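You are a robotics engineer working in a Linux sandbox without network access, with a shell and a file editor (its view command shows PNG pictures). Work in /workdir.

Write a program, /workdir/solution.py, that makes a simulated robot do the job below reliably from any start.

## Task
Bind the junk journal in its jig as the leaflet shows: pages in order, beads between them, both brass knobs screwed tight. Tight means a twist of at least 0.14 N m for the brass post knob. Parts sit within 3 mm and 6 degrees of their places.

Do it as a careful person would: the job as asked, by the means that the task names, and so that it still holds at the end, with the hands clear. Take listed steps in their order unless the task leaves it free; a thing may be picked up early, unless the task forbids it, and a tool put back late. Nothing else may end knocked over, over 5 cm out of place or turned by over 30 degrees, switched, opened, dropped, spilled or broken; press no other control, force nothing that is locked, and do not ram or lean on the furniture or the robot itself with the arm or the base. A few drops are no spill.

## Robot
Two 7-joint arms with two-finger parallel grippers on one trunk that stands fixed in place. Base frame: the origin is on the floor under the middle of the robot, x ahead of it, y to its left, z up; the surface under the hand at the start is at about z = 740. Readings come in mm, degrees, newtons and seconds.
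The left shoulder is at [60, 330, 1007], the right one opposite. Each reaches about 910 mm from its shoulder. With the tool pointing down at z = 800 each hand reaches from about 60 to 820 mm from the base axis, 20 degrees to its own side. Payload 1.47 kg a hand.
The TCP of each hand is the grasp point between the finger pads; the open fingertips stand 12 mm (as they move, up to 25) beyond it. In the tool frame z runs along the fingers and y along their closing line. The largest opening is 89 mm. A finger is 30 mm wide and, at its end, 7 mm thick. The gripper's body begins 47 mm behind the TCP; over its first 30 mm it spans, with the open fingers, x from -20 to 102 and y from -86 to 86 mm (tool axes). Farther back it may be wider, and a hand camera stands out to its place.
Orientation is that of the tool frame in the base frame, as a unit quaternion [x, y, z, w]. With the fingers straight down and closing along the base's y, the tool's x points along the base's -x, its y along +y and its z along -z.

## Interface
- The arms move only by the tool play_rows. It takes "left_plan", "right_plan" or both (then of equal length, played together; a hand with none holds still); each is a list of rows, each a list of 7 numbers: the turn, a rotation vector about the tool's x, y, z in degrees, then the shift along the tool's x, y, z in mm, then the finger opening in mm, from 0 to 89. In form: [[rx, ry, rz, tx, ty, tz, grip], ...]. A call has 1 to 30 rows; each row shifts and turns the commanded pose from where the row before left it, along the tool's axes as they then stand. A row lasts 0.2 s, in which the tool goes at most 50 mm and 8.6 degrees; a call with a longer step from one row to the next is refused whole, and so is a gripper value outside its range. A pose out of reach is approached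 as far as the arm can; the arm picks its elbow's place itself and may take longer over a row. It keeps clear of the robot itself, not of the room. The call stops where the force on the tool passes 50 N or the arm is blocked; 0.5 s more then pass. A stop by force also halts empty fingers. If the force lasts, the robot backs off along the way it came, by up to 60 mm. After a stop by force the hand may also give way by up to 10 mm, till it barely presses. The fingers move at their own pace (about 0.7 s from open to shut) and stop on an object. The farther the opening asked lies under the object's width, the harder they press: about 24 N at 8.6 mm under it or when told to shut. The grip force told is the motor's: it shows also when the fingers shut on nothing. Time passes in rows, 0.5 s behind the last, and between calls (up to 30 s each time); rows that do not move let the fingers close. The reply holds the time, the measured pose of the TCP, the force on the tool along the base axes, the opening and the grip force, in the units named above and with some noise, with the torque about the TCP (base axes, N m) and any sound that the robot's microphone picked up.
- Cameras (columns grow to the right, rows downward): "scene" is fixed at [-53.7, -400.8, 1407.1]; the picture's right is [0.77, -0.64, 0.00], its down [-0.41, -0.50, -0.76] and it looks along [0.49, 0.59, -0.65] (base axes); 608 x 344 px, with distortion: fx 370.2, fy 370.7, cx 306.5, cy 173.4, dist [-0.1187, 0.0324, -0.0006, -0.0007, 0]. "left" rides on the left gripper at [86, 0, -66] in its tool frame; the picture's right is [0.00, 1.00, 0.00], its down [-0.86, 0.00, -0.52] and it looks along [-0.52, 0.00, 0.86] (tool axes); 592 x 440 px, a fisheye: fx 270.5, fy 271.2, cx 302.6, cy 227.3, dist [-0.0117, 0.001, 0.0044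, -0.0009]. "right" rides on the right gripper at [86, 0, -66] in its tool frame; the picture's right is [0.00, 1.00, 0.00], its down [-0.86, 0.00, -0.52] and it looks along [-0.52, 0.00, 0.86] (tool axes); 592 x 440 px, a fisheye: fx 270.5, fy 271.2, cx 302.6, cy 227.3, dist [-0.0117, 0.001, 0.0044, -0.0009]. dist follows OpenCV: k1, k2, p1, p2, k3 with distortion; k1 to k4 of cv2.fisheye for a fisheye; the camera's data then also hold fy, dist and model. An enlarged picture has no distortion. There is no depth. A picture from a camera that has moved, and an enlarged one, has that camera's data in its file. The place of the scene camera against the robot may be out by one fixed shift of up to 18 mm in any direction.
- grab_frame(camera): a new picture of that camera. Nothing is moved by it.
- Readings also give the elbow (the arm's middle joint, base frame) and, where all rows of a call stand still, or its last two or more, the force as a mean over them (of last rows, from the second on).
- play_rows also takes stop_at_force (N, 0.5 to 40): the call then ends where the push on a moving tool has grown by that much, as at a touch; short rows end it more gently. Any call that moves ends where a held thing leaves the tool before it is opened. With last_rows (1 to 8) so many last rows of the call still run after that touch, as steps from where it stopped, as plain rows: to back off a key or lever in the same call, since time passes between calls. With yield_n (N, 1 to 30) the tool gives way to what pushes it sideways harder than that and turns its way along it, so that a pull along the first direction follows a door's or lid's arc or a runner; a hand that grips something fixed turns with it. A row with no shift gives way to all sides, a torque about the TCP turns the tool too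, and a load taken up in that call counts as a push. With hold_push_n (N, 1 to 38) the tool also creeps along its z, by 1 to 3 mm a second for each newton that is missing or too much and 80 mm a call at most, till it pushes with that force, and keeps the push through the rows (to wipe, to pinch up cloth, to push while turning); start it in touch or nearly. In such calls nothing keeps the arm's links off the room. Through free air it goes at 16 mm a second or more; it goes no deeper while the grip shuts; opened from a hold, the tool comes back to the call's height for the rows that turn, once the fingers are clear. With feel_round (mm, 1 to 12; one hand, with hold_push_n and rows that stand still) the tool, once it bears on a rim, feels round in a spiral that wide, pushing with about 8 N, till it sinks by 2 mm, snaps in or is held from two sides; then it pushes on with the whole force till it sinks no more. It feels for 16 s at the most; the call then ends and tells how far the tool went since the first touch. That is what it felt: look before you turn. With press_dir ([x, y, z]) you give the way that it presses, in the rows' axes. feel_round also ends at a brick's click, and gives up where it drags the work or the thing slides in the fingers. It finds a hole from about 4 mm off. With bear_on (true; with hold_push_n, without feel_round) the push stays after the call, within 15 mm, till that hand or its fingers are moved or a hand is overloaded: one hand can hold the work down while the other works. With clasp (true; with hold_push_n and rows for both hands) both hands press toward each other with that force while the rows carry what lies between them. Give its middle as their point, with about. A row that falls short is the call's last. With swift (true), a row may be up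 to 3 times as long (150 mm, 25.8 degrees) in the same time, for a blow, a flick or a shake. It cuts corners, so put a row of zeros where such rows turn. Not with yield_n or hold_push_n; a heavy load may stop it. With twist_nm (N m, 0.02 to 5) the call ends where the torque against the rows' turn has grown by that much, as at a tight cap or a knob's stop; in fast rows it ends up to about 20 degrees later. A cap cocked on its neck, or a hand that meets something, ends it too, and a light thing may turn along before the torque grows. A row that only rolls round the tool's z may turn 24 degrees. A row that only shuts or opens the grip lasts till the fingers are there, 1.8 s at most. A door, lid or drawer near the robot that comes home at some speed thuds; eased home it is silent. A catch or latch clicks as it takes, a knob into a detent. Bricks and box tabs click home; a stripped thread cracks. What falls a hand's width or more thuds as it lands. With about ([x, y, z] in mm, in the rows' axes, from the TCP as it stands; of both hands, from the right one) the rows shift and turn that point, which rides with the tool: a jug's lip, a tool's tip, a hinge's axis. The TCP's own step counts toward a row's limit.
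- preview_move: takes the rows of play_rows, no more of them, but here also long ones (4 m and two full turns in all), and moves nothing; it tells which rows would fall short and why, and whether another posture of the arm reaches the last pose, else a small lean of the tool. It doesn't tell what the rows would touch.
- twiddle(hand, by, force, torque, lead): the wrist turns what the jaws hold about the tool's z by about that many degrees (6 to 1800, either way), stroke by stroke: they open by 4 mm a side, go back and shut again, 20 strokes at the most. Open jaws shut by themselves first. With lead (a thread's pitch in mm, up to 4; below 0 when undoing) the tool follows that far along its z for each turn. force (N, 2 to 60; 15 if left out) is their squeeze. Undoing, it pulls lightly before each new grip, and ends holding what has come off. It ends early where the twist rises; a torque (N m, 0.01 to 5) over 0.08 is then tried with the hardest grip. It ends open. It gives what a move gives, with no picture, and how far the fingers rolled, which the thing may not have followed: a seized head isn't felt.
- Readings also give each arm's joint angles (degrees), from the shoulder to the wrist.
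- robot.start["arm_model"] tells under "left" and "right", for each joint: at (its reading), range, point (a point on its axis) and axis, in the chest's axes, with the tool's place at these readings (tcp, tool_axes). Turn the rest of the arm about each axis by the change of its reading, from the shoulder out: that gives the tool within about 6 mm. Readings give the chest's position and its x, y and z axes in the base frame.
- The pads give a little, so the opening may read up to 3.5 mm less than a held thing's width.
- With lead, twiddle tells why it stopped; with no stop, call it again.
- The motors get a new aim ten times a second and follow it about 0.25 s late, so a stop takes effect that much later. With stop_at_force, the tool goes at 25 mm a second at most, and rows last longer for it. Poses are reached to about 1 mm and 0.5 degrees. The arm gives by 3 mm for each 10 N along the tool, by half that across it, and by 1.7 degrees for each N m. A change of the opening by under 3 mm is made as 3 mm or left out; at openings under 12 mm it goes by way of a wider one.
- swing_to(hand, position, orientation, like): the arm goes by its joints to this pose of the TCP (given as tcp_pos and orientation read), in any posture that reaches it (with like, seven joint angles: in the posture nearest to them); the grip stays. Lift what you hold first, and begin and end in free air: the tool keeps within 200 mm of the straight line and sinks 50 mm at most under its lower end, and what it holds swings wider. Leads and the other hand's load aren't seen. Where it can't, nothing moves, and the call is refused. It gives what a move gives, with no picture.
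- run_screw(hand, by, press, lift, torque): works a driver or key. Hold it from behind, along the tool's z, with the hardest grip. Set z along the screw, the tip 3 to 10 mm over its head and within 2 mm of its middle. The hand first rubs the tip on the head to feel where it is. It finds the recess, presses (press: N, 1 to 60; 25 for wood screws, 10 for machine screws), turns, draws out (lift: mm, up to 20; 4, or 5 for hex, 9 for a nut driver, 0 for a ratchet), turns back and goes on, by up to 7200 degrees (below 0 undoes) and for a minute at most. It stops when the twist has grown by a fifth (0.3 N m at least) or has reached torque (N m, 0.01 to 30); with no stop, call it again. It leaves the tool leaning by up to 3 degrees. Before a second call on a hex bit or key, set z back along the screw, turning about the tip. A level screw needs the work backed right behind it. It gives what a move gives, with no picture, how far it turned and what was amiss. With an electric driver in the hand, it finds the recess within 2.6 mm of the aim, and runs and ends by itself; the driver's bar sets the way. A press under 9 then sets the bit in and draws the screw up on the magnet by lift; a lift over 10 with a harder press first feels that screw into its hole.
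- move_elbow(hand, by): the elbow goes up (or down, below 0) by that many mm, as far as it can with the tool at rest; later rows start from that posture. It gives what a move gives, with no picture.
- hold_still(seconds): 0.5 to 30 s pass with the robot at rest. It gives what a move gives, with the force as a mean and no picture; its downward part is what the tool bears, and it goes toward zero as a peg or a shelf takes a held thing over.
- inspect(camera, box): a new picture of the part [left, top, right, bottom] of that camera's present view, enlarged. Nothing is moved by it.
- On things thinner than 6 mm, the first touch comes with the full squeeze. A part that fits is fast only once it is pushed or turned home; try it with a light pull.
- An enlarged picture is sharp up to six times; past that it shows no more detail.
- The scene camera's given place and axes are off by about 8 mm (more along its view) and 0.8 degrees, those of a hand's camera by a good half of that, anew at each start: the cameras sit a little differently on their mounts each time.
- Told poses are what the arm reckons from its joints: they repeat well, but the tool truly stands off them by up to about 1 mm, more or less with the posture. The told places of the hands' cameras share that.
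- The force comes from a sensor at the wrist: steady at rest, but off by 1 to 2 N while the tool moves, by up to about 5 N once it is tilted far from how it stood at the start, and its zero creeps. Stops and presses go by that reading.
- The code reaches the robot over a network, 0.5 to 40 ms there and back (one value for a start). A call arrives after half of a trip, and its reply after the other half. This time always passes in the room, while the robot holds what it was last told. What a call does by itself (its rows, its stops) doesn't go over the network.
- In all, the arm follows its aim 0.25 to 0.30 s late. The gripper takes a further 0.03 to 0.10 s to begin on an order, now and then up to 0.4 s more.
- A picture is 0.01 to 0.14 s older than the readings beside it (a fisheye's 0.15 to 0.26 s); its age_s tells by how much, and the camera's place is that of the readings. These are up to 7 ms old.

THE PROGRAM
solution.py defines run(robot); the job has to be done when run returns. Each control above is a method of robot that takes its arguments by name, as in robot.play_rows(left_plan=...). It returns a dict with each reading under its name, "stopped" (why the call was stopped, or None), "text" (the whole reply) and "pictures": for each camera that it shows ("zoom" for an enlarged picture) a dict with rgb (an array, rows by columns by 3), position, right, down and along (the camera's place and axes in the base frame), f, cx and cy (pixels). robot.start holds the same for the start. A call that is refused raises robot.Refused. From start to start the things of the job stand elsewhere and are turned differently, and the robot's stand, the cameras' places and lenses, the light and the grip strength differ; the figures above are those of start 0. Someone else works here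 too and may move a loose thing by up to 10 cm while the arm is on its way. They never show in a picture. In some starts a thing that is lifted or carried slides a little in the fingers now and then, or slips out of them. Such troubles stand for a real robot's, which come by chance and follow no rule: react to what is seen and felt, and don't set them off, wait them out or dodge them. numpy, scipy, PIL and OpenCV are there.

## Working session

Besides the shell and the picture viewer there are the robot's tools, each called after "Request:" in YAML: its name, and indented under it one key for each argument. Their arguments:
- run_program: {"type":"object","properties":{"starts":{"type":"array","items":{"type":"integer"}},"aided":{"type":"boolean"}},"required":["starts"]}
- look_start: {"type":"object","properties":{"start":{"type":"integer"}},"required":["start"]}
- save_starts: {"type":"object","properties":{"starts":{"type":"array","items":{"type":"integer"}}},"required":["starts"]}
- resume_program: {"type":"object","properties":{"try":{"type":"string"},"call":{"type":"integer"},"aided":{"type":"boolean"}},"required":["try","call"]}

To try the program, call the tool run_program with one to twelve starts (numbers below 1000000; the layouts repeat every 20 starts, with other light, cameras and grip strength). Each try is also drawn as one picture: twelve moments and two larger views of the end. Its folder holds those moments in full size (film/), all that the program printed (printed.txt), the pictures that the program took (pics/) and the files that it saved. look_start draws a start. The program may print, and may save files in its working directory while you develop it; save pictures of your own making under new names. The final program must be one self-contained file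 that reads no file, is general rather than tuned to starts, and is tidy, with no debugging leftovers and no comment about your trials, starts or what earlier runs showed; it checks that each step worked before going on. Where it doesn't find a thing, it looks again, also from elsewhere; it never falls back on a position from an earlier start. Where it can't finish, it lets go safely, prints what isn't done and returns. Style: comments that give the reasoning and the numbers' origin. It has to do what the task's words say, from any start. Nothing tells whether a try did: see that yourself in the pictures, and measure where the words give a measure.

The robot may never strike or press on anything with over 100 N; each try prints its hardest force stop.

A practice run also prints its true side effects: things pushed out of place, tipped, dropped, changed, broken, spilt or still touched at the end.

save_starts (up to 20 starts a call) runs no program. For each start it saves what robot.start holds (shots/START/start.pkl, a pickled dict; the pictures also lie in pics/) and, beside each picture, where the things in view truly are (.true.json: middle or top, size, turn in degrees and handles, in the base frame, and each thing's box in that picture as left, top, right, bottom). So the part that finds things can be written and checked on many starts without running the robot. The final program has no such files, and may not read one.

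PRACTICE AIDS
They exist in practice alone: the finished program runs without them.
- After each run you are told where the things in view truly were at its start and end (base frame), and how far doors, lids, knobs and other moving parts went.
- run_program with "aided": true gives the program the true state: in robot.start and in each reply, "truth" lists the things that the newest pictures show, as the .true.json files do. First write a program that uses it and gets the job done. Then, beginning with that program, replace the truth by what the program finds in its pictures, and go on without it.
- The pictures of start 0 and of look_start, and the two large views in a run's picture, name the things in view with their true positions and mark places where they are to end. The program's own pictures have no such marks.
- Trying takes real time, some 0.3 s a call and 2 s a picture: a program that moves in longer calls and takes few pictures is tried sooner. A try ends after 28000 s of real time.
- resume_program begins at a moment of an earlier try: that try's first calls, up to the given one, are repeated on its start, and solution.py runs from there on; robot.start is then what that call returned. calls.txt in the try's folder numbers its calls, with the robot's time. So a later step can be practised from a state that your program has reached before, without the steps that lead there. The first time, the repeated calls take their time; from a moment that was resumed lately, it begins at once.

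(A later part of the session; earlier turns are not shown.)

```bash
cd /workdir/dev; cat src/30_hand.py src/40_measure.py
```

```text
# --------------------------------------------------------------------------------------
# One arm with its gripper and camera
# --------------------------------------------------------------------------------------

def upright(place, yaw):
    """A tool pose with the fingers straight down. At yaw 0 they close along the base's y and
    the camera is on the robot's side."""
    return Pose(place, spin(yaw) @ FINGERS_DOWN)


def raised(pose, by):
    return Pose(pose.p + [0.0, 0.0, by], pose.R)


def at_height(pose, z):
    return raised(pose, z - pose.p[2])


def backed(tool, by):
    """A tool pose drawn back along its fingers."""
    return tool @ Pose([0.0, 0.0, -by])


@dataclass
class Load:
    part: object
    held: Pose              # the part's pose in the tool's frame
    origin: Pose            # where it lay when it was taken


class Hand:
    def __init__(self, robot, readings, side):
        self.robot, self.readings, self.side = robot, readings, side
        self.order, self.load = self.opening, None
        self.aim, self.doubt = self.pose, 1.0
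        self.shoulder = np.add(readings["chest position"], readings["arm_model"][side]["point"][0])
        picture = readings["pictures"][side]
        axes = np.array([picture[axis] for axis in ("right", "down", "along")]).T
        camera = Pose(picture["position"], Rotation.from_matrix(axes).as_matrix())
        self.mount = self.pose.inverse() @ camera
        self.first_view = self.view(picture)

    @property
    def pose(self):
        axes = Rotation.from_quat(self.readings[self.side + "_orientation"]).as_matrix()
        return Pose(self.readings[self.side + "_tcp_pos"], axes)

    @property
    def opening(self):
        return self.readings[self.side + "_grip_width"]

    @property
    def joints(self):
        return self.readings[self.side + "_joint angles"]

    @property
    def push(self):
        """The upward force on the tool."""
        return self.readings[self.side + "_force"][2]

    @property
    def twist(self):
        """The torque against a clockwise turn, as seen from above."""
        return self.readings[self.side + "_wrist_torque"][2]

    def stretch(self, place):
        return float(np.linalg.norm(place[:2] - self.shoulder[:2]))

    def within_reach(self, place):
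        """The nearest place to this one that the hand gets to while pointing down."""
        away = np.append(place[:2] - self.shoulder[:2], 0.0)
        return place + unit(away) * (np.clip(self.stretch(place), 230.0, REACH - 15.0)
                                     - self.stretch(place))

    def mid_yaw(self, place):
        """The yaw in the middle of the wrist's range: the camera faces away from the shoulder.
        The elbow stands outward, which turns the forearm inward by about 12 degrees."""
        away = place - self.shoulder
        return math.degrees(math.atan2(away[1], away[0])) + np.sign(self.shoulder[1]) * 168.0

    def winding(self, place, yaw):
        """How far from the middle of its range a yaw puts the wrist. Near half a turn either way
        would do, and the way that the wrist is wound now decides."""
        lean = 0.15 * np.sign(self.shoulder[1]) * self.joints[6]
        return lean + wrap(yaw - self.mid_yaw(place) - lean)

    def easy_yaw(self, place, yaw):
        """The nearest yaw that keeps the wrist 25 degrees off its stops."""
        return self.mid_yaw(place) + float(np.clip(self.winding(place, yaw), -150.0, 150.0))

    # ---- moving ----

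    def call(self, control, **arguments):
        try:
            reply = getattr(self.robot, control)(**arguments)
        except self.robot.Refused as refusal:
            raise Miss(f"{control} was refused ({refusal})") from refusal
        self.readings.update(reply)
        return reply

    def play(self, rows, **options):
        """Plays rows of six numbers at the ordered opening; tells whether they were stopped."""
        for first in range(0, len(rows), 30):
            some = self.rounded(rows[first:first + 30])
            plan_rows = [[*row, float(self.order)] for row in some.tolist()]
            reply = self.call("play_rows", **{self.side + "_plan": plan_rows}, **options)
            self.reckon(some, exact=not reply["stopped"] and "hold_push_n" not in options)
            if self.load and not self.holds(self.load.part):
                raise Miss(f"the {self.load.part.name} slipped out of the fingers")
            if reply["stopped"]:
                return True
        return False

    @staticmethod
    def rounded(rows):
        """The robot rounds each shift to 0.1 mm, so each row takes over the remainder."""
        rows, rest = np.array(rows, float), np.zeros(3)
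        for row in rows:
            wanted = row[3:] + rest
            row[3:] = np.round(wanted, 1)
            rest = (wanted - row[3:]) @ turn(row[:3])
        return rows

    def reckon(self, rows, exact):
        """Keeps track of the commanded pose, from which the next rows count. The arm ends each
        move about 0.35 mm off it, anew each time, so steering by the last reading alone would
        add that scatter twice. A one-number Kalman filter blends rows and readings instead;
        `doubt` is its variance in units of that scatter's."""
        for row in rows:
            self.aim = self.aim @ Pose(row[3:], turn(row[:3]))
        off = self.aim.step_to(self.pose)
        way = np.linalg.norm(rows[:, 3:], axis=1).sum()
        if not exact or np.linalg.norm(off[:3]) > 2.5 or np.linalg.norm(off[3:]) > 1.0:
            self.aim, self.doubt = self.pose, 1.0
        elif way > 2.0:
            self.doubt += 0.03 + (way / 250.0) ** 2
            self.doubt /= self.doubt + 1.0
            self.aim = self.aim.moved(self.doubt * off)

    def rows(self, start, end, step):
        """Rows along the straight line between two poses, at most `step` mm and 8 degrees each.
        They turn the way round that the wrist allows."""
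        swing = (wrap(self.mid_yaw(end.p) - self.mid_yaw(start.p))
                 + self.winding(end.p, end.yaw) - self.winding(start.p, start.yaw))
        if abs(swing) > 150.0:
            half = Pose((start.p + end.p) / 2, spin(swing / 2) @ start.R)
            return self.rows(start, half, step) + self.rows(half, end, step)
        twist = Rotation.from_matrix(start.R.T @ end.R).as_rotvec(degrees=True)
        shift = end.p - start.p
        count = math.ceil(max(1.0, np.linalg.norm(shift) / step, np.linalg.norm(twist) / 8.0))
        return [[*twist / count, *(start.R @ turn(twist * i / count)).T @ shift / count]
                for i in range(count)]

    def poses_to(self, target):
        """Poses 10 mm apart along the straight line from here to the target."""
        poses = [self.aim]
        for row in self.rows(self.aim, target, 10.0):
            poses.append(poses[-1] @ Pose(row[3:], turn(row[:3])))
        return poses

    def go(self, *poses, step=40.0):
        """Through free air by way of the poses. Two rows of rest end it, as a picture is up to
        0.26 s old and has to show the hand standing still."""
        for _ in range(3):
            way = (self.aim,) + poses
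            rows = [row for a, b in zip(way, way[1:]) for row in self.rows(a, b, step)]
            stopped = self.play(rows + [[0.0] * 6] * 2)
            off = self.pose.inverse() @ poses[-1]
            if np.linalg.norm(off.p) < 2.5 and Rotation.from_matrix(off.R).magnitude() < 0.02:
                return
            if stopped and "force" in self.readings["stopped"]:
                break
            poses = poses[-1:]
        raise Miss(f"the {self.side} hand did not get to {np.round(poses[-1].p)}")

    def ease_arm(self):
        """Long turns of the wrist draw the elbow aside, till at last the shoulder runs into a
        stop. The upper arm's roll shows it, and lifting the elbow undoes it. Once that arm has
        rolled half round, only a swing by the joints does, which needs free air."""
        if abs(self.joints[2]) <= 25.0:
            return
        self.aim, self.doubt = self.pose, 1.0
        if abs(self.joints[2]) > 90.0 and self.aim.p[2] > SWING_Z:
            x, y, _ = self.aim.p - self.shoulder
            plain = [-math.degrees(math.atan2(y, x)), self.winding(self.aim.p, self.aim.yaw)]
            heading, roll = (np.sign(self.shoulder[1]) * np.array(plain)).tolist()
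            with suppress(Miss):
                self.call("swing_to", hand=self.side, position=self.aim.p.tolist(),
                          orientation=self.readings[self.side + "_orientation"],
                          like=[heading, 0.0, 0.0, 110.0, 0.0, 50.0, roll])
                self.aim = self.pose
        else:
            self.call("move_elbow", hand=self.side, by=60.0)

    def feel(self, target, step, force):
        """Toward the target till the push grows by `force`; tells whether it touched. The stop
        comes 0.25 s late, so the step per row sets how hard the touch gets."""
        return self.play(self.rows(self.aim, target, step), stop_at_force=force)

    def stir(self, centre, radius):
        """Once round a small level circle and back to its centre."""
        way = [self.aim, *(Pose(p, centre.R) for p in ring(centre.p, radius, 8)[0]), centre]
        self.play([row for a, b in zip(way, way[1:]) for row in self.rows(a, b, 2.0)])

    def screw(self, degrees, shift, twist):
        """Rolls about the tool's z, clockwise from above, while it sinks by the knobs' pitch and
        shifts level by `shift`. Tells whether the twist stopped it. The rows grow to 16 degrees
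        and fade again over four steps, as a jerk reads like a twist."""
        count = math.ceil(degrees / 16.0) + 3
        ramp = np.minimum(np.minimum(np.arange(count, 0, -1), np.arange(1, count + 1)), 4.0)
        shares = ramp / ramp.sum()
        way = self.aim.R.T @ shift + [0.0, 0.0, KNOB_PITCH * degrees / 360.0]
        return self.play([[0.0, 0.0, share * degrees, *share * way @ spin(done * degrees)]
                          for share, done in zip(shares, np.cumsum(shares) - shares)],
                         twist_nm=twist)

    def grip(self, opening):
        self.order = opening
        self.play([[0.0] * 6] * 2)

    def release(self, part):
        self.load = None
        self.grip(2 * part.radius + FINGER_PLAY)

    def holds(self, part):
        """The pads give, so the opening reads up to 3.5 mm under the width of what they hold."""
        return self.order < self.opening - 2.0 and -4.5 < self.opening - 2 * part.radius < 1.5

    # ---- looking ----

    def view(self, picture):
        return View(picture, self.pose, self.opening, self.mount)

    def wide(self):
        return self.view(self.call("grab_frame", camera=self.side)["pictures"][self.side])

    def close_up(self, points, margin):
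        """An enlarged picture of the points, with `margin` mm round them. After a long move the
        arm creeps on by a millimetre for about a second, and pictures lag the readings."""
        self.call("hold_still", seconds=1.0)
        fisheye = self.view(self.robot.start["pictures"][self.side])
        rows, cols = fisheye.rgb.shape[:2]
        points = np.array(points, float).reshape(-1, 3)
        uv = fisheye.project(points)
        # Under a sixth of the picture's width, enlarging shows no more detail.
        half = np.ptp(uv, axis=0).max() / 2 + margin * fisheye.scale(points.mean(0))
        half = min(max(half, cols / 12), rows / 2)
        middle = np.clip((uv.min(0) + uv.max(0)) / 2, half, [cols - half, rows - half])
        box = [int(v) for v in (*middle - half, *middle + half)]
        return self.view(self.call("inspect", camera=self.side, box=box)["pictures"]["zoom"])


# --------------------------------------------------------------------------------------
# Measuring things in close-ups
# --------------------------------------------------------------------------------------

def outline_of(part):
    if isinstance(part, Leaf):
        return partial(leaf_outline, part)
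    return bead_outline if part is BEAD else knob_outline


def extent(part):
    """Points round a part, in its own frame, for framing a close-up."""
    if isinstance(part, Leaf):
        (x0, y0), (x1, y1) = part.corners
        return np.array([[x, y, 0.0] for x in (x0, x1) for y in (y0, y1)])
    return ring([0, 0, 0], part.radius, 4)[0]


def grasp(part, yaw):
    """The tool's pose in the frame of the part that it holds. A leaf is held by its button. A
    knob is held 1.5 mm higher than a bead, so that the fingertips stay off the cover."""
    if isinstance(part, Leaf):
        tips = np.array([0.0, BUTTON_Y, TIP_GAP])
    else:
        tips = np.array([0.0, 0.0, TIP_GAP - part.height + (1.5 if part is KNOB else 0.0)])
    return upright(tips + [0.0, 0.0, finger_reach(2 * part.radius)], yaw)


def is_askew(part, pose):
    """A bead or knob is given a tilt only if it did not pass for lying flat. A leaf's tilt is
    good to about 2 degrees, and one that lies 20 mm over the trays lies on the jig."""
    if isinstance(part, Leaf):
        return pose.tilt > 7.0 or pose(middle_of(part))[2] > TRAY_Z + 20.0
    return pose.tilt > 0.01


def grasps(part, pose):
    """The tool poses that can take a part as it lies, each with a cost for being unhandy."""
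    if isinstance(part, Leaf):
        # Over the jig the wrist has room for a leaf that is held from 45 degrees less to 15 more.
        return [(pose @ grasp(part, LEAF_YAW + more), 0.001 * abs(more))
                for more in range(-45, 16, 5)]
    if is_askew(part, pose):
        # Across its level diameter, 3.5 mm deeper than its middle, its top facing the camera.
        tcp = pose([0.0, 0.0, -part.height / 2]) + [0.0, 0.0, finger_reach(2 * part.radius) - 3.5]
        yaw = math.degrees(math.atan2(-pose.R[1, 2], -pose.R[0, 2]))
        centred = [(upright(tcp, yaw), 0.0), (upright(tcp, yaw + 180.0), 1.0)]
    else:
        centred = [(pose @ grasp(part, BEAD_YAW + more), 0.0005 * abs(more))
                   for more in range(-180, 180, 10)]
    # One that has rolled against a wall is had only with the pads' edges.
    return [(tool @ Pose([aside, 0.0, 0.0]), cost + 0.015 * abs(aside))
            for tool, cost in centred for aside in (0.0, -9.0, 9.0)]


def measure(view, part, guess, span, tilt=0.0):
    """The part's pose, from a guess within `span` mm and `tilt` degrees of leaning; None unless
    its edges bear it out and, for a leaf, its colour does."""
    outline, is_leaf = outline_of(part), isinstance(part, Leaf)
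    starts = [guess]
    if is_leaf:
        # Its edges lie so far apart that a wrong turn or distance has to be searched for too.
        middle = guess @ Pose(middle_of(part))
        sight = unit(middle.p - view.camera.p)
        starts = [middle.moved([*depth * sight, 0.0, 0.0, angle]) @ Pose(-middle_of(part))
                  for depth in np.linspace(-span, span, 5) for angle in (-4, -2, 0, 2, 4)]
    start = search(view, outline, starts, span, max(0.5, span / 12))
    spread = (span, span, span, tilt, tilt, 4.0 if is_leaf else 0.0)
    pose = fit([view], outline, start, spread, (2.0, 1.2, 0.7, 0.4, 0.4))
    shares = support(view, outline, pose)
    trace_log('  measure', part.name, guess.step_to(pose), shares)
    if np.sort(shares)[-2:].min() < 0.55 or shares.mean() < 0.55:
        return None
    # Another leaf, nearer or farther, may fit the rim and the holes, but hardly the scrap too.
    if is_leaf and (shares[1] < 0.6 or leaf_by_colour(view, pose) is not part):
        return None
    return pose


def measure_askew(views, puck, place):
    """The pose of a bead or knob that may lie any way, from two views and a guess within 14 mm;
    None unless its edges bear it out. Each view in turn picks the axis, the other the distance."""
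    outline, fits = partial(askew_outline, puck), []
    starts = [Pose(place, spin(yaw) @ turn([tilt, 0, 0]))
              for tilt in range(0, 91 if puck is BEAD else 136, 15)
              for yaw in np.linspace(0.0, 360.0, 2 + min(tilt, 90) // 5, endpoint=False)]
    for first, second in (views, views[::-1]):
        pose = search(first, outline, starts, 14.0, 1.0)
        sight = unit(pose.p - first.camera.p)
        pose = search(second, outline, [Pose(pose.p + d * sight, pose.R) for d in range(-24, 25)],
                      0.0, 1.0)
        pose = fit(views, outline, pose, (3, 3, 3, 10, 10, 10), (2.0, 1.2, 0.7))
        fits.append((np.mean([support(view, outline, pose).mean() for view in views]), pose))
    share, pose = max(fits, key=lambda one: one[0])
    trace_log('  askew', place, share, pose.p, pose.tilt)
    return pose @ Pose([0.0, 0.0, puck.height / 2]) if share > 0.45 else None


def leaf_by_colour(view, pose):
    """Which leaf lies at the pose, by its board's colour against its own white scrap."""
    border = join(sides(5.0 - SCRAP_HALF, SCRAP_HALF - 5.0, 0.0, 0.0, 10))[0] + [0, SCRAP_Y, 0]
    strips = join([stretch([-42, y, 0], [42, y, 0], 15) for y in (-112.0, -9.0, 9.0)])[0]
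    white, board = view.colour(pose(border)), view.colour(pose(strips))
    if white is None or board is None:
        return None
    tint = hues(board) - hues(white) + hues(SCRAP_WHITE)
    trace_log('  tint', np.array([np.linalg.norm(tint - hues(leaf.colour)) for leaf in LEAVES]))
    return min(LEAVES, key=lambda leaf: np.linalg.norm(tint - hues(leaf.colour)))


def measure_jig(view, guess):
    """The empty jig's pose, from a guess within 9 mm and 5 degrees; None if it is not there."""
    starts = [Pose(guess.p, spin(a) @ guess.R) for a in range(-5, 6)]
    start = search(view, jig_outline, starts, 9.0, 0.75)
    pose = fit([view], jig_outline, start, (3, 3, 0, 0, 0, 3))
    trace_log('  jig', guess.step_to(pose), support(view, jig_outline, pose))
    return pose if support(view, jig_outline, pose).mean() > 0.45 else None


def measure_posts(view, jig, bare, span):
    """The jig's pose from its two posts, of which `bare` mm show; None if one is not there."""
    outline = partial(posts_outline, bare=bare)
    starts = [Pose(jig.p, spin(a) @ jig.R) for a in np.arange(-span, span + 0.1, 1.0)]
    pose = fit([view], outline, search(view, outline, starts, span, 0.5), (3, 3, 0, 0, 0, 3),
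               (0.9, 0.6, 0.4))
    trace_log('  posts', jig.step_to(pose), support(view, outline, pose))
    return pose if support(view, outline, pose).reshape(2, 2).mean(1).min() > 0.45 else None


def measure_post(view, top, bare):
    """The place of one post's top, from a guess within 4 mm; None if it is not there."""
    outline = partial(post_outline, bare=bare)
    pose = fit([view], outline, search(view, outline, [Pose(top)], 4.0, 0.4), (3, 3, 0, 0, 0, 0),
               (0.8, 0.5, 0.4))
    trace_log('  post', pose.p - top, support(view, outline, pose))
    return pose.p if support(view, outline, pose).mean() > 0.5 else None


def solve_mount(mount, sightings, leaf_z):
    """The camera's true pose on the tool, from sightings (tool pose, leaf's pose in the camera)
    of one level leaf whose height was felt. Returns it with each sighting's misfit in mm."""
    middle = Pose(middle_of(CREAM))
    first = sightings[0][0] @ mount @ sightings[0][1] @ middle

    def misfits(x):
        leaf = Pose([first.p[0] + x[6], first.p[1] + x[7], leaf_z], spin(first.yaw + x[8]))
        offs = [leaf.inverse() @ tool @ mount.moved(x) @ seen @ middle for tool, seen in sightings]
        # Readings and fits are good to about 0.1 mm and 0.06 degrees: a degree weighs 1.5 mm.
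        return np.array([[*off.p, *1.5 * Rotation.from_matrix(off.R).as_rotvec(degrees=True)]
                         for off in offs])

    x = least_squares(lambda x: misfits(x).ravel(), np.zeros(9), loss="soft_l1", f_scale=0.2).x
    return mount.moved(x), np.abs(misfits(x)).max(1)
```

```bash
cd /workdir/dev; sed -n 1,330p src/50_job.py
```

```text
# --------------------------------------------------------------------------------------
# The job. The left hand, whose side the jig and the pages are on, does the binding. The right
# hand only brings parts nearer that lie beyond the left one's reach.
# --------------------------------------------------------------------------------------

TRIES = 6
LOOK_HEIGHT = 250.0         # a page is then 110 pixels wide and a bead 20
LOOK_HALF = np.array([190.0, 250.0])        # what a picture from there shows well
# Fingers and load pass over the posts with the TCP at this height.
TRAVEL_Z = BACK_Z + POST_HEIGHT + POST_GAP + finger_reach(20.0) + 4.0
STROKE = 280.0              # degrees of the wrist's 350 that one stroke on a knob uses
SNUG_NM = 0.08              # a free knob takes under 0.04 N m
# The task asks for 0.14 N m, and the sensor is good to 0.02. The pads slip on a knob at about
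# 0.01 N m for each newton of grip, so the second figure is for a weak grip.
TIGHT_NM = (0.2, 0.17)


class Binder:
    def __init__(self, robot):
        readings = dict(robot.start)
        self.left, self.right = Hand(robot, readings, "left"), Hand(robot, readings, "right")
        self.jig = None                             # the pose of the back cover
        self.top_leaf, self.level = BACK, 0.0       # the uppermost leaf, its height over that
        self.last_seen = {}                         # where to look first for each kind of part
        self.home = {}                              # where the first of each kind was taken from
        self.border = self.right.pose.p[1]          # the left hand stays left of this y

    # ---- the jig's geometry ----

    @property
    def bare(self):
        """How much of a post's length is sure to show above the beads."""
        return float(np.clip(POST_HEIGHT - self.level - BEAD.height - 3.0, 7.0, 25.0))

    def post_top(self, post):
        return self.jig([POST_X[post], 0.0, POST_HEIGHT])

    def on_post(self, place):
        x, y, _ = self.jig.inverse()(place)
        return math.hypot(abs(x) - POST_X[1], y) < 11.0

    def seat(self, part, post):
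        """The pose that a part is to end in: a leaf lies on the beads, anything else on a leaf."""
        if isinstance(part, Leaf):
            return self.jig @ Pose([0.0, 0.0, self.level + BEAD.height + part.height])
        return self.jig @ Pose([POST_X[post], 0.0, self.level + part.height])

    # ---- getting about ----

    @staticmethod
    def travel(hand, target):
        """Up, across above the posts, and down to the target."""
        way = [at_height(hand.aim, TRAVEL_Z)] if hand.pose.p[2] < TRAVEL_Z - 3.0 else []
        if target.p[2] < TRAVEL_Z - 3.0:
            way.append(at_height(target, TRAVEL_Z))
        hand.ease_arm()
        hand.go(*way, target)
        hand.ease_arm()

    def carry(self, hand, target):
        """Takes the load to the target at 100 mm a second. It stays low wherever the jig is not
        near, so that it has not far to fall if it slips."""
        part, held = hand.load.part, hand.load.held
        hand.ease_arm()
        line = hand.poses_to(target)
        middles = np.array([(pose @ held)(middle_of(part)) for pose in line])
        # Half the diagonals of the jig and of a cover, or the fingers' spread at a post's height.
        room = 110.0 + (95.0 if isinstance(part, Leaf) else 55.0)
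        near = np.linalg.norm((middles - self.jig(middle_of(BACK)))[:, :2], axis=1) < room
        near |= target.tilt > 20.0                  # the fingers' corners dip as the tool leans
        low = TRAY_Z + CARRY_GAP + part.height + target.p[2] - middles[-1, 2]
        heights = np.where(near[:-1] | near[1:], max(TRAVEL_Z, target.p[2]), low)
        way = [at_height(line[0], heights[0])]
        for i in np.flatnonzero(np.diff(heights)):
            way += [at_height(line[i + 1], z) for z in heights[i:i + 2]]
        hand.go(*way, at_height(target, heights[-1]), target, step=20.0)
        hand.ease_arm()

    def look_down_on(self, place, height, yaw=0.0):
        """Takes the left camera about `height` mm over the place, which it then sees clear of
        the fingers. The camera sits 86 mm beside the TCP and 66 mm above it."""
        z = max(place[2] + height - 66.0, TRAVEL_Z)
        yaw = self.left.easy_yaw(place, yaw)
        ahead = spin(yaw) @ [86.0 - 0.3 * height, 0.0, 0.0]
        x, y, _ = place + ahead
        target = self.left.within_reach(np.array([x, max(y, self.border), z]))
        self.travel(self.left, upright(target, self.left.easy_yaw(target, yaw)))

    def beyond(self, places, margin=0.0):
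        """Which places the left hand cannot take anything from."""
        far = np.linalg.norm((places - self.left.shoulder)[..., :2], axis=-1) > REACH - margin
        return far | (places[..., 1] < self.border + margin)

    def park(self, hand):
        """Out of the other hand's way, high up and near the robot. The right hand goes no
        farther aside than it must, as the room there is not known."""
        y = self.border - 180.0 if hand is self.right else hand.shoulder[1]
        place = np.array([hand.shoulder[0] + 250.0, y, hand.shoulder[2] + 90.0])
        yaw = hand.mid_yaw(place) + np.clip(hand.winding(hand.aim.p, hand.aim.yaw), -140.0, 140.0)
        self.travel(hand, upright(place, yaw))

    # ---- finding ----

    def survey(self):
        """Notes what the first pictures show, as hints for where to look."""
        view = self.left.first_view
        found = find_leaves(view, (*LEAVES, BACK), view.tool.p, np.array([260.0, 600.0]), TRAY_Z + 4)
        for leaf, (score, pose) in found.items():
            if score > 0.5:
                self.last_seen[leaf] = pose(middle_of(leaf))
        view = self.right.first_view
        for puck, count in ((KNOB, 2), (BEAD, 10)):
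            found = find_pucks(view, puck, view.tool.p, (240.0, 420.0), TRAY_Z + puck.height)
            places = [place for score, place in found[:count] if score > 0.15]
            if places:
                self.last_seen[puck] = np.median(places, axis=0)
            if places and puck is BEAD:
                self.border = min(place[1] for place in places) - 20.0
        trace_log('survey', self.border, {k.name: v.astype(int).tolist() for k, v in self.last_seen.items()})

    def views(self, part):
        """Wide pictures, each with the spot that it is aimed at: first where the part was last
        seen, then outward over all the table that the hand can get above."""
        first = np.append(self.last_seen.get(part, self.left.first_view.tool.p)[:2], TRAY_Z)
        grid = [np.array([x, self.border + y, TRAY_Z])
                for x in (310.0, 490.0) for y in (0.0, 240.0, 480.0, 720.0)]
        for spot in [first, *sorted(grid, key=lambda spot: np.linalg.norm(spot - first))]:
            self.look_down_on(spot, LOOK_HEIGHT)
            yield self.left.wide(), spot

    def guesses(self, view, spot, part):
        """Where the view suggests that a loose part lies, the most urgent place first."""
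        if isinstance(part, Leaf):
            score, pose = find_leaves(view, [part], spot, LOOK_HALF, TRAY_Z + part.height)[part]
            trace_log('  guess', part.name, score, pose.p, pose.yaw)
            return [pose] if score > 0.6 else []
        # One that fell on the stack has to come off before the next leaf goes on.
        top, eye, found = BACK_Z + self.level + part.height, view.camera.p, []
        low, high = self.top_leaf.corners
        for z in (top, TRAY_Z + part.height):
            for score, place in find_pucks(view, part, spot, LOOK_HALF, z):
                sighted = eye + (place - eye) * (top - eye[2]) / (z - eye[2])
                x, y, _ = self.jig.inverse()(sighted)
                on_stack = low[0] < x < high[0] and low[1] < y < high[1]
                if on_stack == (z == top) and not self.on_post(sighted):
                    found.append(((score < 0.2, not on_stack, np.linalg.norm(place - spot)), place))
        trace_log('  guess', part.name, [(*k[:2], *p.astype(int).tolist()) for k, p in sorted(found, key=lambda f: f[0])[:4]])
        return [Pose(place) for _, place in sorted(found, key=lambda f: f[0])[:4]]

    def find(self, part):
        """The pose of a loose part, borne out by a close-up, with a wide view of its place."""
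        for view, spot in self.views(part):
            for guess in self.guesses(view, spot, part):
                close = self.left.close_up(guess(extent(part)), 14.0)
                span, tilt = (14.0, 3.0) if isinstance(part, Leaf) else (10.0, 0.0)
                pose = measure(close, part, guess, span, tilt)
                if pose:
                    self.last_seen[part] = pose(middle_of(part))
                    return pose, view
        if self.jig:
            return self.find_leaning(part) if isinstance(part, Leaf) else self.find_askew(part)
        raise Miss(f"the {part.name} is not to be seen")

    def find_leaning(self, leaf):
        """As `find`, for a leaf that has fallen and now leans on the jig or on the posts."""
        for view, spot in self.views(leaf):
            near = Pose([*spot[:2], BACK_Z + 30.0], self.jig.R) @ Pose(-middle_of(leaf))
            score, guess = match_leaning(view, leaf, near)
            trace_log('  leaning', score, guess.p, guess.tilt)
            if score > 0.7:
                hold = self.choose_grasp(self.left, view, leaf, guess)
                self.travel(self.left, backed(guess @ hold, 110.0))
                close = self.left.close_up(guess(extent(leaf)), 14.0)
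                pose = measure(close, leaf, guess, 16.0, 5.0)
                if pose:
                    return pose, view
        raise Miss(f"no loose {leaf.name} is to be seen")

    def find_askew(self, puck):
        """As `find`, for a bead or knob that has fallen and now leans or stands on its rim."""
        z = TRAY_Z + 6.0
        for view, spot in self.views(puck):
            found = (find_lumps(view, spot, LOOK_HALF, z) if puck is BEAD
                     else find_pucks(view, puck, spot, LOOK_HALF, z))
            for _, place in found[:4]:
                slanted = []
                for yaw in (0.0, 90.0):
                    self.look_down_on(place + spin(yaw) @ [0.0, 100.0, 0.0], 180.0, yaw)
                    slanted.append(self.left.close_up([place], 30.0))
                pose = measure_askew(slanted, puck, place)
                if pose and not self.on_post(pose.p):
                    return pose, view
        raise Miss(f"no loose {puck.name} is to be seen")

    def find_jig(self):
        """Finds the jig by the leaf that lies uppermost in it."""
        leaf, z = self.top_leaf, BACK_Z + self.level
        for view, spot in self.views(BACK):
            score, guess = find_leaves(view, [leaf], spot, LOOK_HALF, z)[leaf]
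            if score < 0.6:
                continue
            self.look_down_on(guess([0.0, -30.0, 0.0]), 190.0, BEAD_YAW)
            tops = at_height(guess, BACK_Z)([[x, 0.0, POST_HEIGHT] for x in POST_X])
            close = self.left.close_up([*guess(extent(leaf)), *tops], 12.0)
            pose = measure_jig(close, guess) if leaf is BACK else measure(close, leaf, guess, 9.0)
            if pose:
                self.jig = at_height(pose, BACK_Z)
                self.last_seen[BACK] = self.jig(middle_of(BACK))
                return
        raise Miss("the jig is not to be seen")

    def calibrate(self):
        """Finds how the left camera truly sits on its hand. Its given place is some 4 mm off,
        and the holes are only 0.7 mm wider in radius than the posts. Views of one page from all
        round give the camera's pose but for its height, which a touch on the button gives."""
        hand = self.left
        page = min(LEAVES[:-1], key=lambda leaf: abs(
            hand.stretch(self.last_seen.get(leaf, hand.shoulder)) - 450.0))
        pose, _ = self.find(page)
        sightings = []
        for yaw, height, aside in ((90, 180, 0), (90, 180, 110), (90, 260, 0), (90, 180, -110),
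                                   (150, 180, 0), (210, 200, 60), (270, 180, -100),
                                   (270, 180, 100)):
            self.look_down_on(pose(middle_of(page)) + spin(yaw) @ [0, aside, 0], height, yaw)
            view = hand.close_up(pose(extent(page)), 14.0)
            seen = measure(view, page, pose, 14.0, 2.0)
            if seen:
                pose = Pose(seen.p, spin(seen.yaw))
                sightings.append((view.tool, view.camera.inverse() @ seen))
        if len(sightings) < 6:
            raise Miss(f"the {page.name} did not show from all sides")
        mount, misfit = solve_mount(hand.mount, sightings, pose.p[2])
        trace_log('calib', page.name, misfit)
        if np.sort(misfit)[-2] > 0.6:
            raise Miss(f"the views of the {page.name} do not agree")
        pose = sightings[-1][0] @ mount @ sightings[-1][1]
        hand.order = 14.0                           # both fingertips then meet the button
        lift = page.button_height + finger_reach(hand.order)
        button = upright([*pose([0.0, BUTTON_Y, 0.0])[:2], TRAY_Z + page.height + lift], LEAF_YAW)
        self.travel(hand, raised(button, 8.0))
        touched = hand.feel(raised(button, -8.0), 1.0, 2.0)
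        page_z = hand.pose.p[2] - lift
        hand.go(raised(button, 20.0))
        mount, _ = solve_mount(mount, sightings, page_z)
        trace_log('mount', page_z, touched, mount.p, hand.mount.step_to(mount))
        # Had the page gone, the touch would have come a button's height and more too low.
        if not touched or abs(page_z - TRAY_Z - page.height) > 5.0:
            raise Miss(f"the {page.name}'s button was not felt where it was seen")
        hand.mount = mount

    # ---- picking up and setting down ----

    def choose_grasp(self, hand, view, part, pose):
        """The grasp that the wrist allows, with the gripper off the posts and, round a bead or
        knob, with free ground for the fingers. It is given in the part's frame."""
        taken, points = off_ground(view, part, pose)
        opening = 2 * part.radius + FINGER_PLAY

        def cost(tool, unhandy):
            strain = abs(wrap(hand.easy_yaw(tool.p, tool.yaw) - tool.yaw))
            x, y, z = tool.inverse()([self.post_top(0), self.post_top(1)]).T
            back = finger_reach(opening) - z
            body = (x > -35.0) & (x < 125.0) & (abs(y) < 100.0) & (back > 64.0)
            fingers = ((abs(x) < FINGER_WIDTH / 2 + 6.0) & (back > 0.0) & (abs(y) > part.radius - 4.0)
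                       & (abs(y) < opening / 2 + np.interp(back, *FINGER_PROFILE) + 6.0))
            x, y, _ = np.moveaxis(tool.inverse()(points), -1, 0)
            under = (abs(x) < FINGER_WIDTH / 2 + 2.0) & (abs(abs(y) - part.radius - 11.0) < 7.0)
            crowded = 0.0 if isinstance(part, Leaf) else taken[under].mean()
            return strain + 2.0 * body.sum() + 4.0 * fingers.sum() + crowded + unhandy

        choice = min(grasps(part, pose), key=lambda choice: cost(*choice))
        trace_log('  grasp', choice[0].yaw, cost(*choice))
        return pose.inverse() @ choice[0]

    def pick(self, hand, part, pose, hold):
        """Takes the part, after a last look from just above it: it may have been moved."""
        is_leaf, askew = isinstance(part, Leaf), is_askew(part, pose)
        over = 22.0 + (part.button_height if is_leaf else part.height)
        # The right camera is not calibrated, so that hand goes by what the left one measured
        # from afar. It gets more room for that.
        rough = hand is self.right
        hand.order = 2 * part.radius + FINGER_PLAY + (5.0 if rough else 0.0)
        self.travel(hand, backed(pose @ hold, over + 55.0))
        if hand.feel(backed(pose @ hold, over), 5.0, 6.0):
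            raise Miss(f"the hand met something on its way to the {part.name}")
        if is_leaf or not askew:
            close = hand.close_up(pose(extent(part)), 20.0 if rough else 14.0)
            seen = measure(close, part, pose, 16.0 if rough else 10.0, 3.0 if is_leaf else 0.0)
            if not seen:
                raise Miss(f"the {part.name} is no longer where it was")
            pose = pose if rough else seen
        target = pose @ hold
        hand.go(backed(target, over - 5.0))
        blocked = hand.feel(backed(target, 5.0), 3.0, 4.0)
        # The fingertips feel on down to a leaf, so that they hold its button deeply, and to the
        # ground where the height is rough. What lies askew would slide away from a touch.
        deeper = -0.5 if askew else 8.0 if rough else 3.0 if is_leaf else 0.0
        touched = blocked or hand.feel(backed(target, -deeper), 1.0, 2.0)
        if blocked or touched and target.inverse()(hand.pose.p)[2] < -3.5:
            raise Miss(f"the fingers met something beside the {part.name}")
        hand.grip(2 * part.radius - SQUEEZE)
        trace_log('grip', part.name, pose.p, hand.pose.p - target.p, hand.opening, hand.readings[hand.side + '_grasp_force'])
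        if not hand.holds(part):
            raise Miss(f"the {part.name} is not in the fingers")
        hand.load = Load(part, hand.pose.inverse() @ pose, pose)
        if askew and is_leaf:
            hand.load.origin = self.home.get(part, pose)
            high = at_height(hand.aim, SWING_Z)
            hand.go(high, upright(high.p, high.yaw), step=20.0)

    def set_down(self, hand, pose):
        """Lowers the load at the pose till it rests, and lets go."""
        part, target = hand.load.part, pose @ hand.load.held.inverse()
        self.carry(hand, raised(target, 14.0))
        if not hand.feel(raised(target, -14.0), 1.0, 3.0):
            raise Miss(f"the {part.name} found nothing to rest on")
        hand.release(part)
        self.last_seen[part] = pose(middle_of(part))
        hand.go(at_height(hand.aim, TRAVEL_Z))

    def free_spot(self, view, part, pose):
        """The nearest pose for the part on clear ground, well within the left hand's reach."""
        middle = pose(middle_of(part))
        taken, points = clutter(view, middle, (240.0, 240.0), TRAY_Z)
        own = abs(pose.inverse()(points) - middle_of(part))[..., :2]
        size = np.ptp(extent(part), axis=0)[:2]
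        taken &= ~(own < size / 2 + 10.0).all(-1)
        room = size + (24.0 if isinstance(part, Leaf) else 50.0)
        count = cv2.boxFilter(taken.astype(np.float32), -1, tuple(int(n) for n in room / 2),
                              normalize=False)
```

```bash
cd /workdir/dev; sed -n 330,640p src/50_job.py; cat debug_tail.py; cat x_a.py
```

```text
                              normalize=False)
        handles = points + grasp(part, 0.0).p - middle_of(part)
        cost = (10.0 * count + np.linalg.norm(points - middle, axis=-1)
                + 1e6 * self.beyond(handles, 25.0))
        spot = points.reshape(-1, 3)[cost.argmin()]
        trace_log('  spot', spot, count.ravel()[cost.argmin()])
        return Pose(spot + [0.0, 0.0, part.height] - middle_of(part))

    @staticmethod
    def toppling(hand, place):
        """The pose at which to let go of a bead or knob so that it falls flat. It would stay on
        its rim from 57 degrees on, so the tool then leans, camera up, by half a right angle."""
        puck, held = hand.load.part, hand.load.held
        lean = turn([0.0, 45.0 if held.tilt > 45.0 else 0.0, 0.0])
        axes = upright(place, hand.mid_yaw(place)).R @ lean @ held.R
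        return Pose(place + axes[:, 2] * puck.height / 2, axes)

    def lay_out(self, part):
        """The pose of a loose part and the left hand's grasp for it. One that lies too far or
        awkwardly is first laid down in a better place."""
        for _ in range(3):
            pose, view = self.find(part)
            far = self.beyond((pose @ grasp(part, 0.0)).p)
            hand = self.right if far else self.left
            hold = self.choose_grasp(hand, view, part, pose)
            awkward = is_askew(part, pose) or np.linalg.norm(hold.p - grasp(part, 0.0).p) > 5.0
            if not far and not awkward:
                self.home.setdefault(part, pose)
                return pose, hold
            place = awkward and self.home.get(part) or self.free_spot(view, part, pose)
            if far:
                self.park(self.left)
            self.pick(hand, part, pose, hold)
            tips_over = awkward and isinstance(part, Puck)
            self.set_down(hand, self.toppling(hand, place.p) if tips_over else place)
            if far:
                self.park(self.right)
        raise Miss(f"the {part.name} does not come to lie handily")

    def fetch(self, part):
        """Gets a loose part square into the left hand."""
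        self.pick(self.left, part, *self.lay_out(part))

    # ---- threading ----

    def sight_posts(self):
        """Measures both posts from where the hand will be with a leaf, which will hide them.
        What is left of the camera's and the arm's errors then drops out."""
        for lost in (False, True):
            if lost:
                self.find_jig()
            over = self.jig @ Pose([0.0, 0.0, POST_HEIGHT + POST_GAP + FRONT.height])
            self.travel(self.left, over @ grasp(FRONT, LEAF_YAW))
            view = self.left.close_up([self.post_top(0), self.post_top(1)], 14.0)
            jig = measure_posts(view, self.jig, self.bare, 4.0)
            if jig:
                self.jig = jig
                return
        raise Miss("the posts do not show")

    def line_up(self, post):
        """Brings the load over its post and measures how it sits in the fingers by now. Returns
        the tool's pose as a function of the gap between the load and the post's top."""
        hand, load = self.left, self.left.load
        part, is_leaf = load.part, isinstance(load.part, Leaf)
        axes, aside, tops = self.jig.R, np.zeros(3), [self.post_top(0), self.post_top(1)]
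        if not is_leaf:
            tops = [tops[post]]
            yaw = hand.easy_yaw(tops[0], BEAD_YAW) if part is BEAD else self.wound_yaw(post)
            # Held 18 mm past the post, it leaves the post in the camera's sight.
            axes, aside = spin(yaw - load.held.inverse().yaw), spin(yaw) @ [18.0, 0.0, 0.0]

        def tool(gap, shift=np.zeros(3)):
            place = np.mean(tops, axis=0) + shift + [0.0, 0.0, gap + part.height]
            return Pose(place, axes) @ load.held.inverse()

        self.carry(hand, tool(POST_GAP, aside))
        guess = hand.pose @ load.held
        feet = np.array(tops) - [0.0, 0.0, self.bare]
        view = hand.close_up([*guess(extent(part)), *tops, *feet], 5.0)
        seen = measure(view, part, guess, 4.0, 2.0)
        if not seen:
            raise Miss(f"the {part.name} no longer sits square in the fingers")
        load.held = hand.pose.inverse() @ seen
        if not is_leaf:
            top = measure_post(view, tops[0], min(self.bare, 15.0))
            if top is None:
                raise Miss("the post is not where it was")
            self.jig, tops = Pose(self.jig.p + top - tops[0], self.jig.R), [top]
        return tool

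    def slide_down(self, tool, rest):
        """Lowers the load along the post till it rests, at the gap `rest`. Where it catches on
        the way, a small circle in the air just above lines it up, or nudges the loose jig."""
        hand, name = self.left, self.left.load.part.name
        hand.go(tool(POST_GAP - 3.0))
        hand.go(tool(5.0))
        free = hand.push
        # Slowly over the post's end and the ledge 11 mm under it, where its thread stops.
        stages = [(-14.0, 1.0), (rest + 4.0, 4.0)] if rest < -24.0 else [(rest + 2.2, 1.0)]
        for gap, step in stages:
            for radius in (0.8, 0.8, 1.3, 1.8, None):
                caught = hand.feel(tool(gap), step, 2.0 + step / 2) or hand.push > free + 1.5
                trace_log('lower', gap, caught, tool(0.0).step_to(hand.pose)[:3], hand.readings['left_force'])
                if not caught:
                    break
                if radius is None:
                    raise Miss(f"the {name} caught on the post")
                hand.stir(at_height(tool(0.0), hand.pose.p[2] - 1.5), radius)
        touched = hand.feel(tool(rest - 4.0), 1.0, 3.0)
        trace_log('seated', touched, tool(rest).step_to(hand.pose)[:3], hand.readings['left_force'])
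        if not touched or abs(hand.pose.p[2] - tool(rest).p[2]) > 2.5:
            raise Miss(f"the {name} did not come to rest where it should")

    def thread(self, post):
        """Puts the left hand's load on its post or posts, and keeps hold of it."""
        part = self.left.load.part
        under = self.seat(part, post).p[2] - part.height - BACK_Z - POST_HEIGHT
        for last in (False, False, True):
            try:
                return self.slide_down(self.line_up(post), -KNOB_SINK if part is KNOB else under)
            except Miss as miss:
                trace_log('AGAIN', miss)
                if last or not self.left.holds(part):
                    raise

    def sight_seated(self, part, post):
        """The part's pose if it is seen on its post; a knob may still be up on its thread."""
        seat = self.seat(part, post)
        slack = POST_HEIGHT - self.level - KNOB_SINK if part is KNOB else 0.0
        guess, yaw = raised(seat, slack / 2), self.left.pose.yaw
        # A leaf that has fallen on the posts may stand up by 60 mm over them.
        height = SWING_Z + 76.0 - seat.p[2] if isinstance(part, Leaf) else 170.0
        for more in (0.0, 90.0, -90.0):
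            self.look_down_on(seat(middle_of(part)), height, yaw + more)
            view = self.left.close_up(guess(extent(part)), 10.0)
            seen = measure(view, part, guess, 4.0, 2.0 if isinstance(part, Leaf) else 0.0)
            if seen and (abs(seen.p - guess.p) < [2.5, 2.5, 2.5 + slack / 2]).all():
                return seen
        return None

    def add(self, part, post, again):
        """One bead or leaf, from the tray onto the stack."""
        # What slips out on its way down the posts may well have fallen into its place.
        if again and self.sight_seated(part, post):
            return
        if again and isinstance(part, Leaf):
            self.lay_out(part)                      # it may lie over the posts
        if again or isinstance(part, Leaf):
            self.sight_posts()
        self.fetch(part)
        self.thread(post)
        self.left.release(part)
        if not self.sight_seated(part, post):
            raise Miss(f"the {part.name} is not seen in its place")

    # ---- the knobs ----

    def wound_yaw(self, post):
        """The yaw at which a stroke begins."""
        return self.left.mid_yaw(self.post_top(post)) + STROKE / 2

    def sight_knob(self, post):
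        """Measures the knob on its post. Returns how far it still is from the cover."""
        seat = self.seat(KNOB, post)
        guess = raised(seat, 2.5)
        seen = measure(self.left.close_up(guess(extent(KNOB)), 10.0), KNOB, guess, 5.0)
        if not seen:
            raise Miss("the knob does not show between the fingers")
        self.jig = Pose(self.jig.p + (seen.p - seat.p) * [1, 1, 0], self.jig.R)
        return seen.p[2] - seat.p[2]

    def close_on_knob(self, post, yaw):
        """Shuts on the knob with the fingertips 3 mm over the cover. It is measured from the
        grip's own pose, as a grip off its middle drags the loose jig round. Returns how far
        the knob still is from the cover."""
        hand = self.left

        def around(lift=0.0):
            tips = self.jig([POST_X[post], 0.0, self.level + 3.0 + lift])
            return upright(tips + [0.0, 0.0, finger_reach(2 * KNOB.radius)], yaw)

        hand.order = 2 * KNOB.radius + FINGER_PLAY
        if np.linalg.norm(hand.pose.p - around().p) > 6.0:
            self.travel(hand, around(26.0))
            self.sight_knob(post)
            hand.go(around(20.0))
            if hand.feel(around(), 2.0, 3.0):
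                raise Miss("the fingers met something beside the knob")
        else:
            hand.go(around())
            hand.ease_arm()
        gap = self.sight_knob(post)
        hand.go(around())
        hand.grip(2 * KNOB.radius - SQUEEZE)
        if not hand.holds(KNOB):
            raise Miss("the knob is not in the fingers")
        return gap

    def fit_knob(self, post, again):
        """Puts a knob on its post and runs it down till it is snug: about six turns."""
        hand = self.left
        if not (again and self.sight_seated(KNOB, post)):
            if again:
                self.find_jig()
            self.fetch(KNOB)
            self.thread(post)
            hand.load = None                        # once it has been turned, it cannot be lifted
            hand.screw(STROKE, np.zeros(3), SNUG_NM)
            hand.release(KNOB)
        home = self.post_top(post)
        for _ in range(14):
            gap = self.close_on_knob(post, self.wound_yaw(post))
            # A stroke drags the loose jig by about a millimetre; the next one takes it back.
            snug = hand.screw(STROKE, np.clip(home - self.post_top(post), -2.0, 2.0), SNUG_NM)
            trace_log('stroke', gap, snug, wrap(hand.pose.yaw - self.wound_yaw(post)), hand.readings['left_force'], hand.readings['left_wrist_torque'], hand.readings['left_joint angles'][6])
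            hand.release(KNOB)
            if snug and gap < 1.6:                  # a stroke's 0.6 mm, and 1 mm of doubt
                return
        raise Miss("the knob does not run down its thread")

    def twist(self, post):
        """Turns a snug knob till it resists with the full twist. It is done briskly, since the
        jig creeps round on the table for as long as the twist lasts."""
        hand = self.left
        for wanted in TIGHT_NM:
            zero = hand.twist
            self.close_on_knob(post, hand.mid_yaw(self.post_top(post)))
            # The stop counts from the twist that shutting on the knob's facets has left.
            y0, t0 = hand.pose.yaw, hand.twist
            hand.play([[0.0, 0.0, 3.0, 0.0, 0.0, 0.0]] * 20,
                      twist_nm=wanted + max(zero - hand.twist, 0.0))
            resisted = "torque" in (hand.readings["stopped"] or "")
            trace_log('twist', wanted, zero, t0, resisted, wrap(y0 - hand.pose.yaw), hand.twist, hand.readings['left_grasp_force'])
            hand.release(KNOB)
            if resisted:
                return
        raise Miss("the knob did not come up to its twist")

    def tighten(self, again):
        if again:
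            self.find_jig()
        # Tightening the second knob may ease the first, so each is tried once more.
        for post in (0, 1, 0, 1):
            self.twist(post)

    # ---- the whole ----

    def recover(self):
        """After a miss: what is still held goes back where it lay, and the hands go clear."""
        for hand in (self.right, self.left):
            if hand.load and hand.holds(hand.load.part):
                self.set_down(hand, hand.load.origin)
            elif hand.load:
                self.last_seen[hand.load.part] = (hand.pose @ hand.load.held)(
                    middle_of(hand.load.part))
                hand.load = None
            elif hand.order < hand.opening - 2.0 or hand.opening < 20.0:
                hand.grip(min(hand.opening + FINGER_PLAY + 2.0, 89.0))
            if hand is self.right:
                self.park(hand)
            else:
                self.travel(hand, at_height(hand.aim, max(hand.aim.p[2], SWING_Z + 5.0)))

    def attempt(self, what, step):
        """Runs step(again) till it goes through."""
        for count in range(TRIES):
            try:
                if count:
                    self.recover()
                step(count > 0)
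                trace_log('DONE', what, self.left.readings['t'], self.left.joints, self)
                return
            except Miss as miss:
                print(f"{what}: {miss}")
                trace_log('MISS', what, miss)
        raise GiveUp(what)

    def bind(self):
        self.survey()
        self.attempt("parking the right hand", lambda again: self.park(self.right))
        self.attempt("calibrating the camera", lambda again: self.calibrate())
        self.attempt("finding the jig", lambda again: self.find_jig())
        for leaf in LEAVES:
            for post in (0, 1):
                self.attempt(f"bead {post + 1} under the {leaf.name}", partial(self.add, BEAD, post))
            self.attempt(f"the {leaf.name}", partial(self.add, leaf, None))
            self.top_leaf, self.level = leaf, self.level + BEAD.height + leaf.height
        # Both knobs are snug before either is tightened, so that neither drags the cover round.
        for post in (0, 1):
            self.attempt(f"knob {post + 1}", partial(self.fit_knob, post))
        self.attempt("tightening the knobs", self.tighten)

    def withdraw(self):
        try:
            self.recover()
            self.park(self.left)
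        except Miss as miss:
            print(f"withdrawing: {miss}")


def run(robot):
    binder = Binder(robot)
    try:
        binder.bind()
        print("The journal is bound and both knobs are tight.")
    except GiveUp as step:
        print(f"Not done: {step}, and all that comes after it.")
    binder.withdraw()


# ===== development only =====
import pickle as _pk, time as _time, glob as _glob
_n = [0]
_PARTS = {p.name: p for p in (*LEAVES, BACK, BEAD, KNOB)}
def trace_log(*a):
    def f(x):
        if isinstance(x, np.ndarray): return np.array2string(x, precision=2, suppress_small=True, max_line_width=300)
        if isinstance(x, float): return '%.2f' % x
        if isinstance(x, Binder):
            _pk.dump(dict(mount=(x.left.mount.p, x.left.mount.R), jig=x.jig and (x.jig.p, x.jig.R), level=x.level, top=x.top_leaf.name, border=x.border, home={k.name: (v.p, v.R) for k, v in x.home.items()},
                          seen={k.name: v for k, v in x.last_seen.items()}), open('s%03d.pkl' % _n[0], 'wb'))
            return ''
        return str(x)
    with open('log.txt', 'a') as o: print('#%d' % _n[0], *map(f, a), file=o)
_call = Hand.call
def _logged(self, control, **arguments):
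    _n[0] += 1
    reply = _call(self, control, **arguments)
    with open('poses.txt', 'a') as o:
        print(_n[0], control, self.side, reply.get('t'), np.round(self.pose.p, 1), round(self.pose.yaw, 1), self.opening, self.joints, self.readings[self.side + '_force'], self.readings[self.side + '_wrist_torque'], file=o)
    if reply.get('pictures'):
        pic = list(reply['pictures'].values())[0]
        _pk.dump(dict(rgb=cv2.imencode('.png', pic['rgb'])[1], lens={k: v for k, v in pic.items() if k != 'rgb'}, tool=(self.pose.p, self.pose.R), opening=self.opening, mount=(self.mount.p, self.mount.R)), open('v%03d.pkl' % _n[0], 'wb'))
    if reply.get('stopped') and 'as much as was asked' not in reply['stopped'] and 'torque grew' not in reply['stopped']: trace_log('STOP', reply['stopped'])
    for line in reply['text'].split('\n'):
        if any(w in line for w in ('sound', 'hear', 'thud', 'click', 'crack')): trace_log('SOUND', line)
        elif ('out of reach' in line or 'short' in line) and control == 'play_rows': trace_log('SHORT', line)
    return reply
Hand.call = _logged
def resumed(robot, run, start, call):
    """A Binder on a resumed try, whose robot.start has no pictures."""
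    s0 = _pk.load(open('/workdir/shots/%d/start.pkl' % start, 'rb'))
    class P:
        def __getattr__(self, n): return getattr(robot, n)
    p = P(); p.start = s0
    b = Binder(p)
    b.left.readings.update({k: v for k, v in robot.start.items() if k != 'pictures'})
    for h in (b.left, b.right):
        h.aim = h.pose; h.order = h.opening
    d = _pk.load(open('/workdir/runs/%03d_start%d/s%03d.pkl' % (run, start, call), 'rb'))
    b.left.mount = Pose(*d['mount']); b.jig = d['jig'] and Pose(*d['jig']); b.level = d['level']; b.top_leaf = _PARTS[d['top']]; b.border = d['border']
    b.last_seen = {_PARTS[k]: v for k, v in d['seen'].items()}
    b.home = {_PARTS[k]: Pose(*v) for k, v in d.get('home', {}).items()}
    return b

import json as _json
_rng = np.random.default_rng(); _armed = [False]; _row = [None]
_play = Hand.play
def _dropping(self, rows, **options):
    if _row[0] is None or not self.load: return _play(self, rows, **options)
    k, _row[0] = _row[0], None
    if k == 'any': k = int(_rng.integers(4, max(5, len(rows) - 2)))
    k = min(k, len(rows) - 2); load, order = self.load, self.order
    head = rows[:k + 2]; plan_rows = [[*r, float(order if i < k else 2 * load.part.radius + 6)] for i, r in enumerate(self.rounded(head).tolist())]
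    for f in range(0, len(plan_rows), 30): self.call('play_rows', **{self.side + '_plan': plan_rows[f:f + 30]})
    self.aim = self.pose
    self.call('play_rows', **{self.side + '_plan': [[0] * 6 + [float(order)]] * 2})
    trace_log('DROPPED', load.part.name, k, len(rows), (self.pose @ load.held)(middle_of(load.part)))
    if not self.holds(load.part): raise Miss(f"the {load.part.name} slipped out of the fingers")
    return False
Hand.play = _dropping
_carry = Binder.carry
def _carry2(self, hand, target):
    if _armed[0]:
        _armed[0] = False; _row[0] = int(_rng.integers(4, 11)) if _rng.random() < 0.35 else 'any'
    return _carry(self, hand, target)
Binder.carry = _carry2
_call2 = Hand.call
def _truthful(self, control, **arguments):
    reply = _call2(self, control, **arguments)
    if control == 'grab_frame' and 'truth' in reply:
        T = reply['truth']; T = T if isinstance(T, list) else T['things']
        with open('truth.txt', 'a') as o: print(_n[0], _json.dumps([[t['name'], t.get('centre'), t.get('yaw'), t.get('tilt')] for t in T]), file=o)
    return reply
Hand.call = _truthful
_attempt = Binder.attempt
def _attempt2(self, what, step):
    _armed[0] = what.startswith(('bead', 'the ', 'knob')) and (not what.startswith('bead') or _rng.random() < 0.7)
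    return _attempt(self, what, step)
Binder.attempt = _attempt2
def _fit(self, post, again):
    self.fetch(KNOB); self.thread(post); self.left.release(KNOB)
Binder.fit_knob = _fit
Binder.tighten = lambda self, again: None
```

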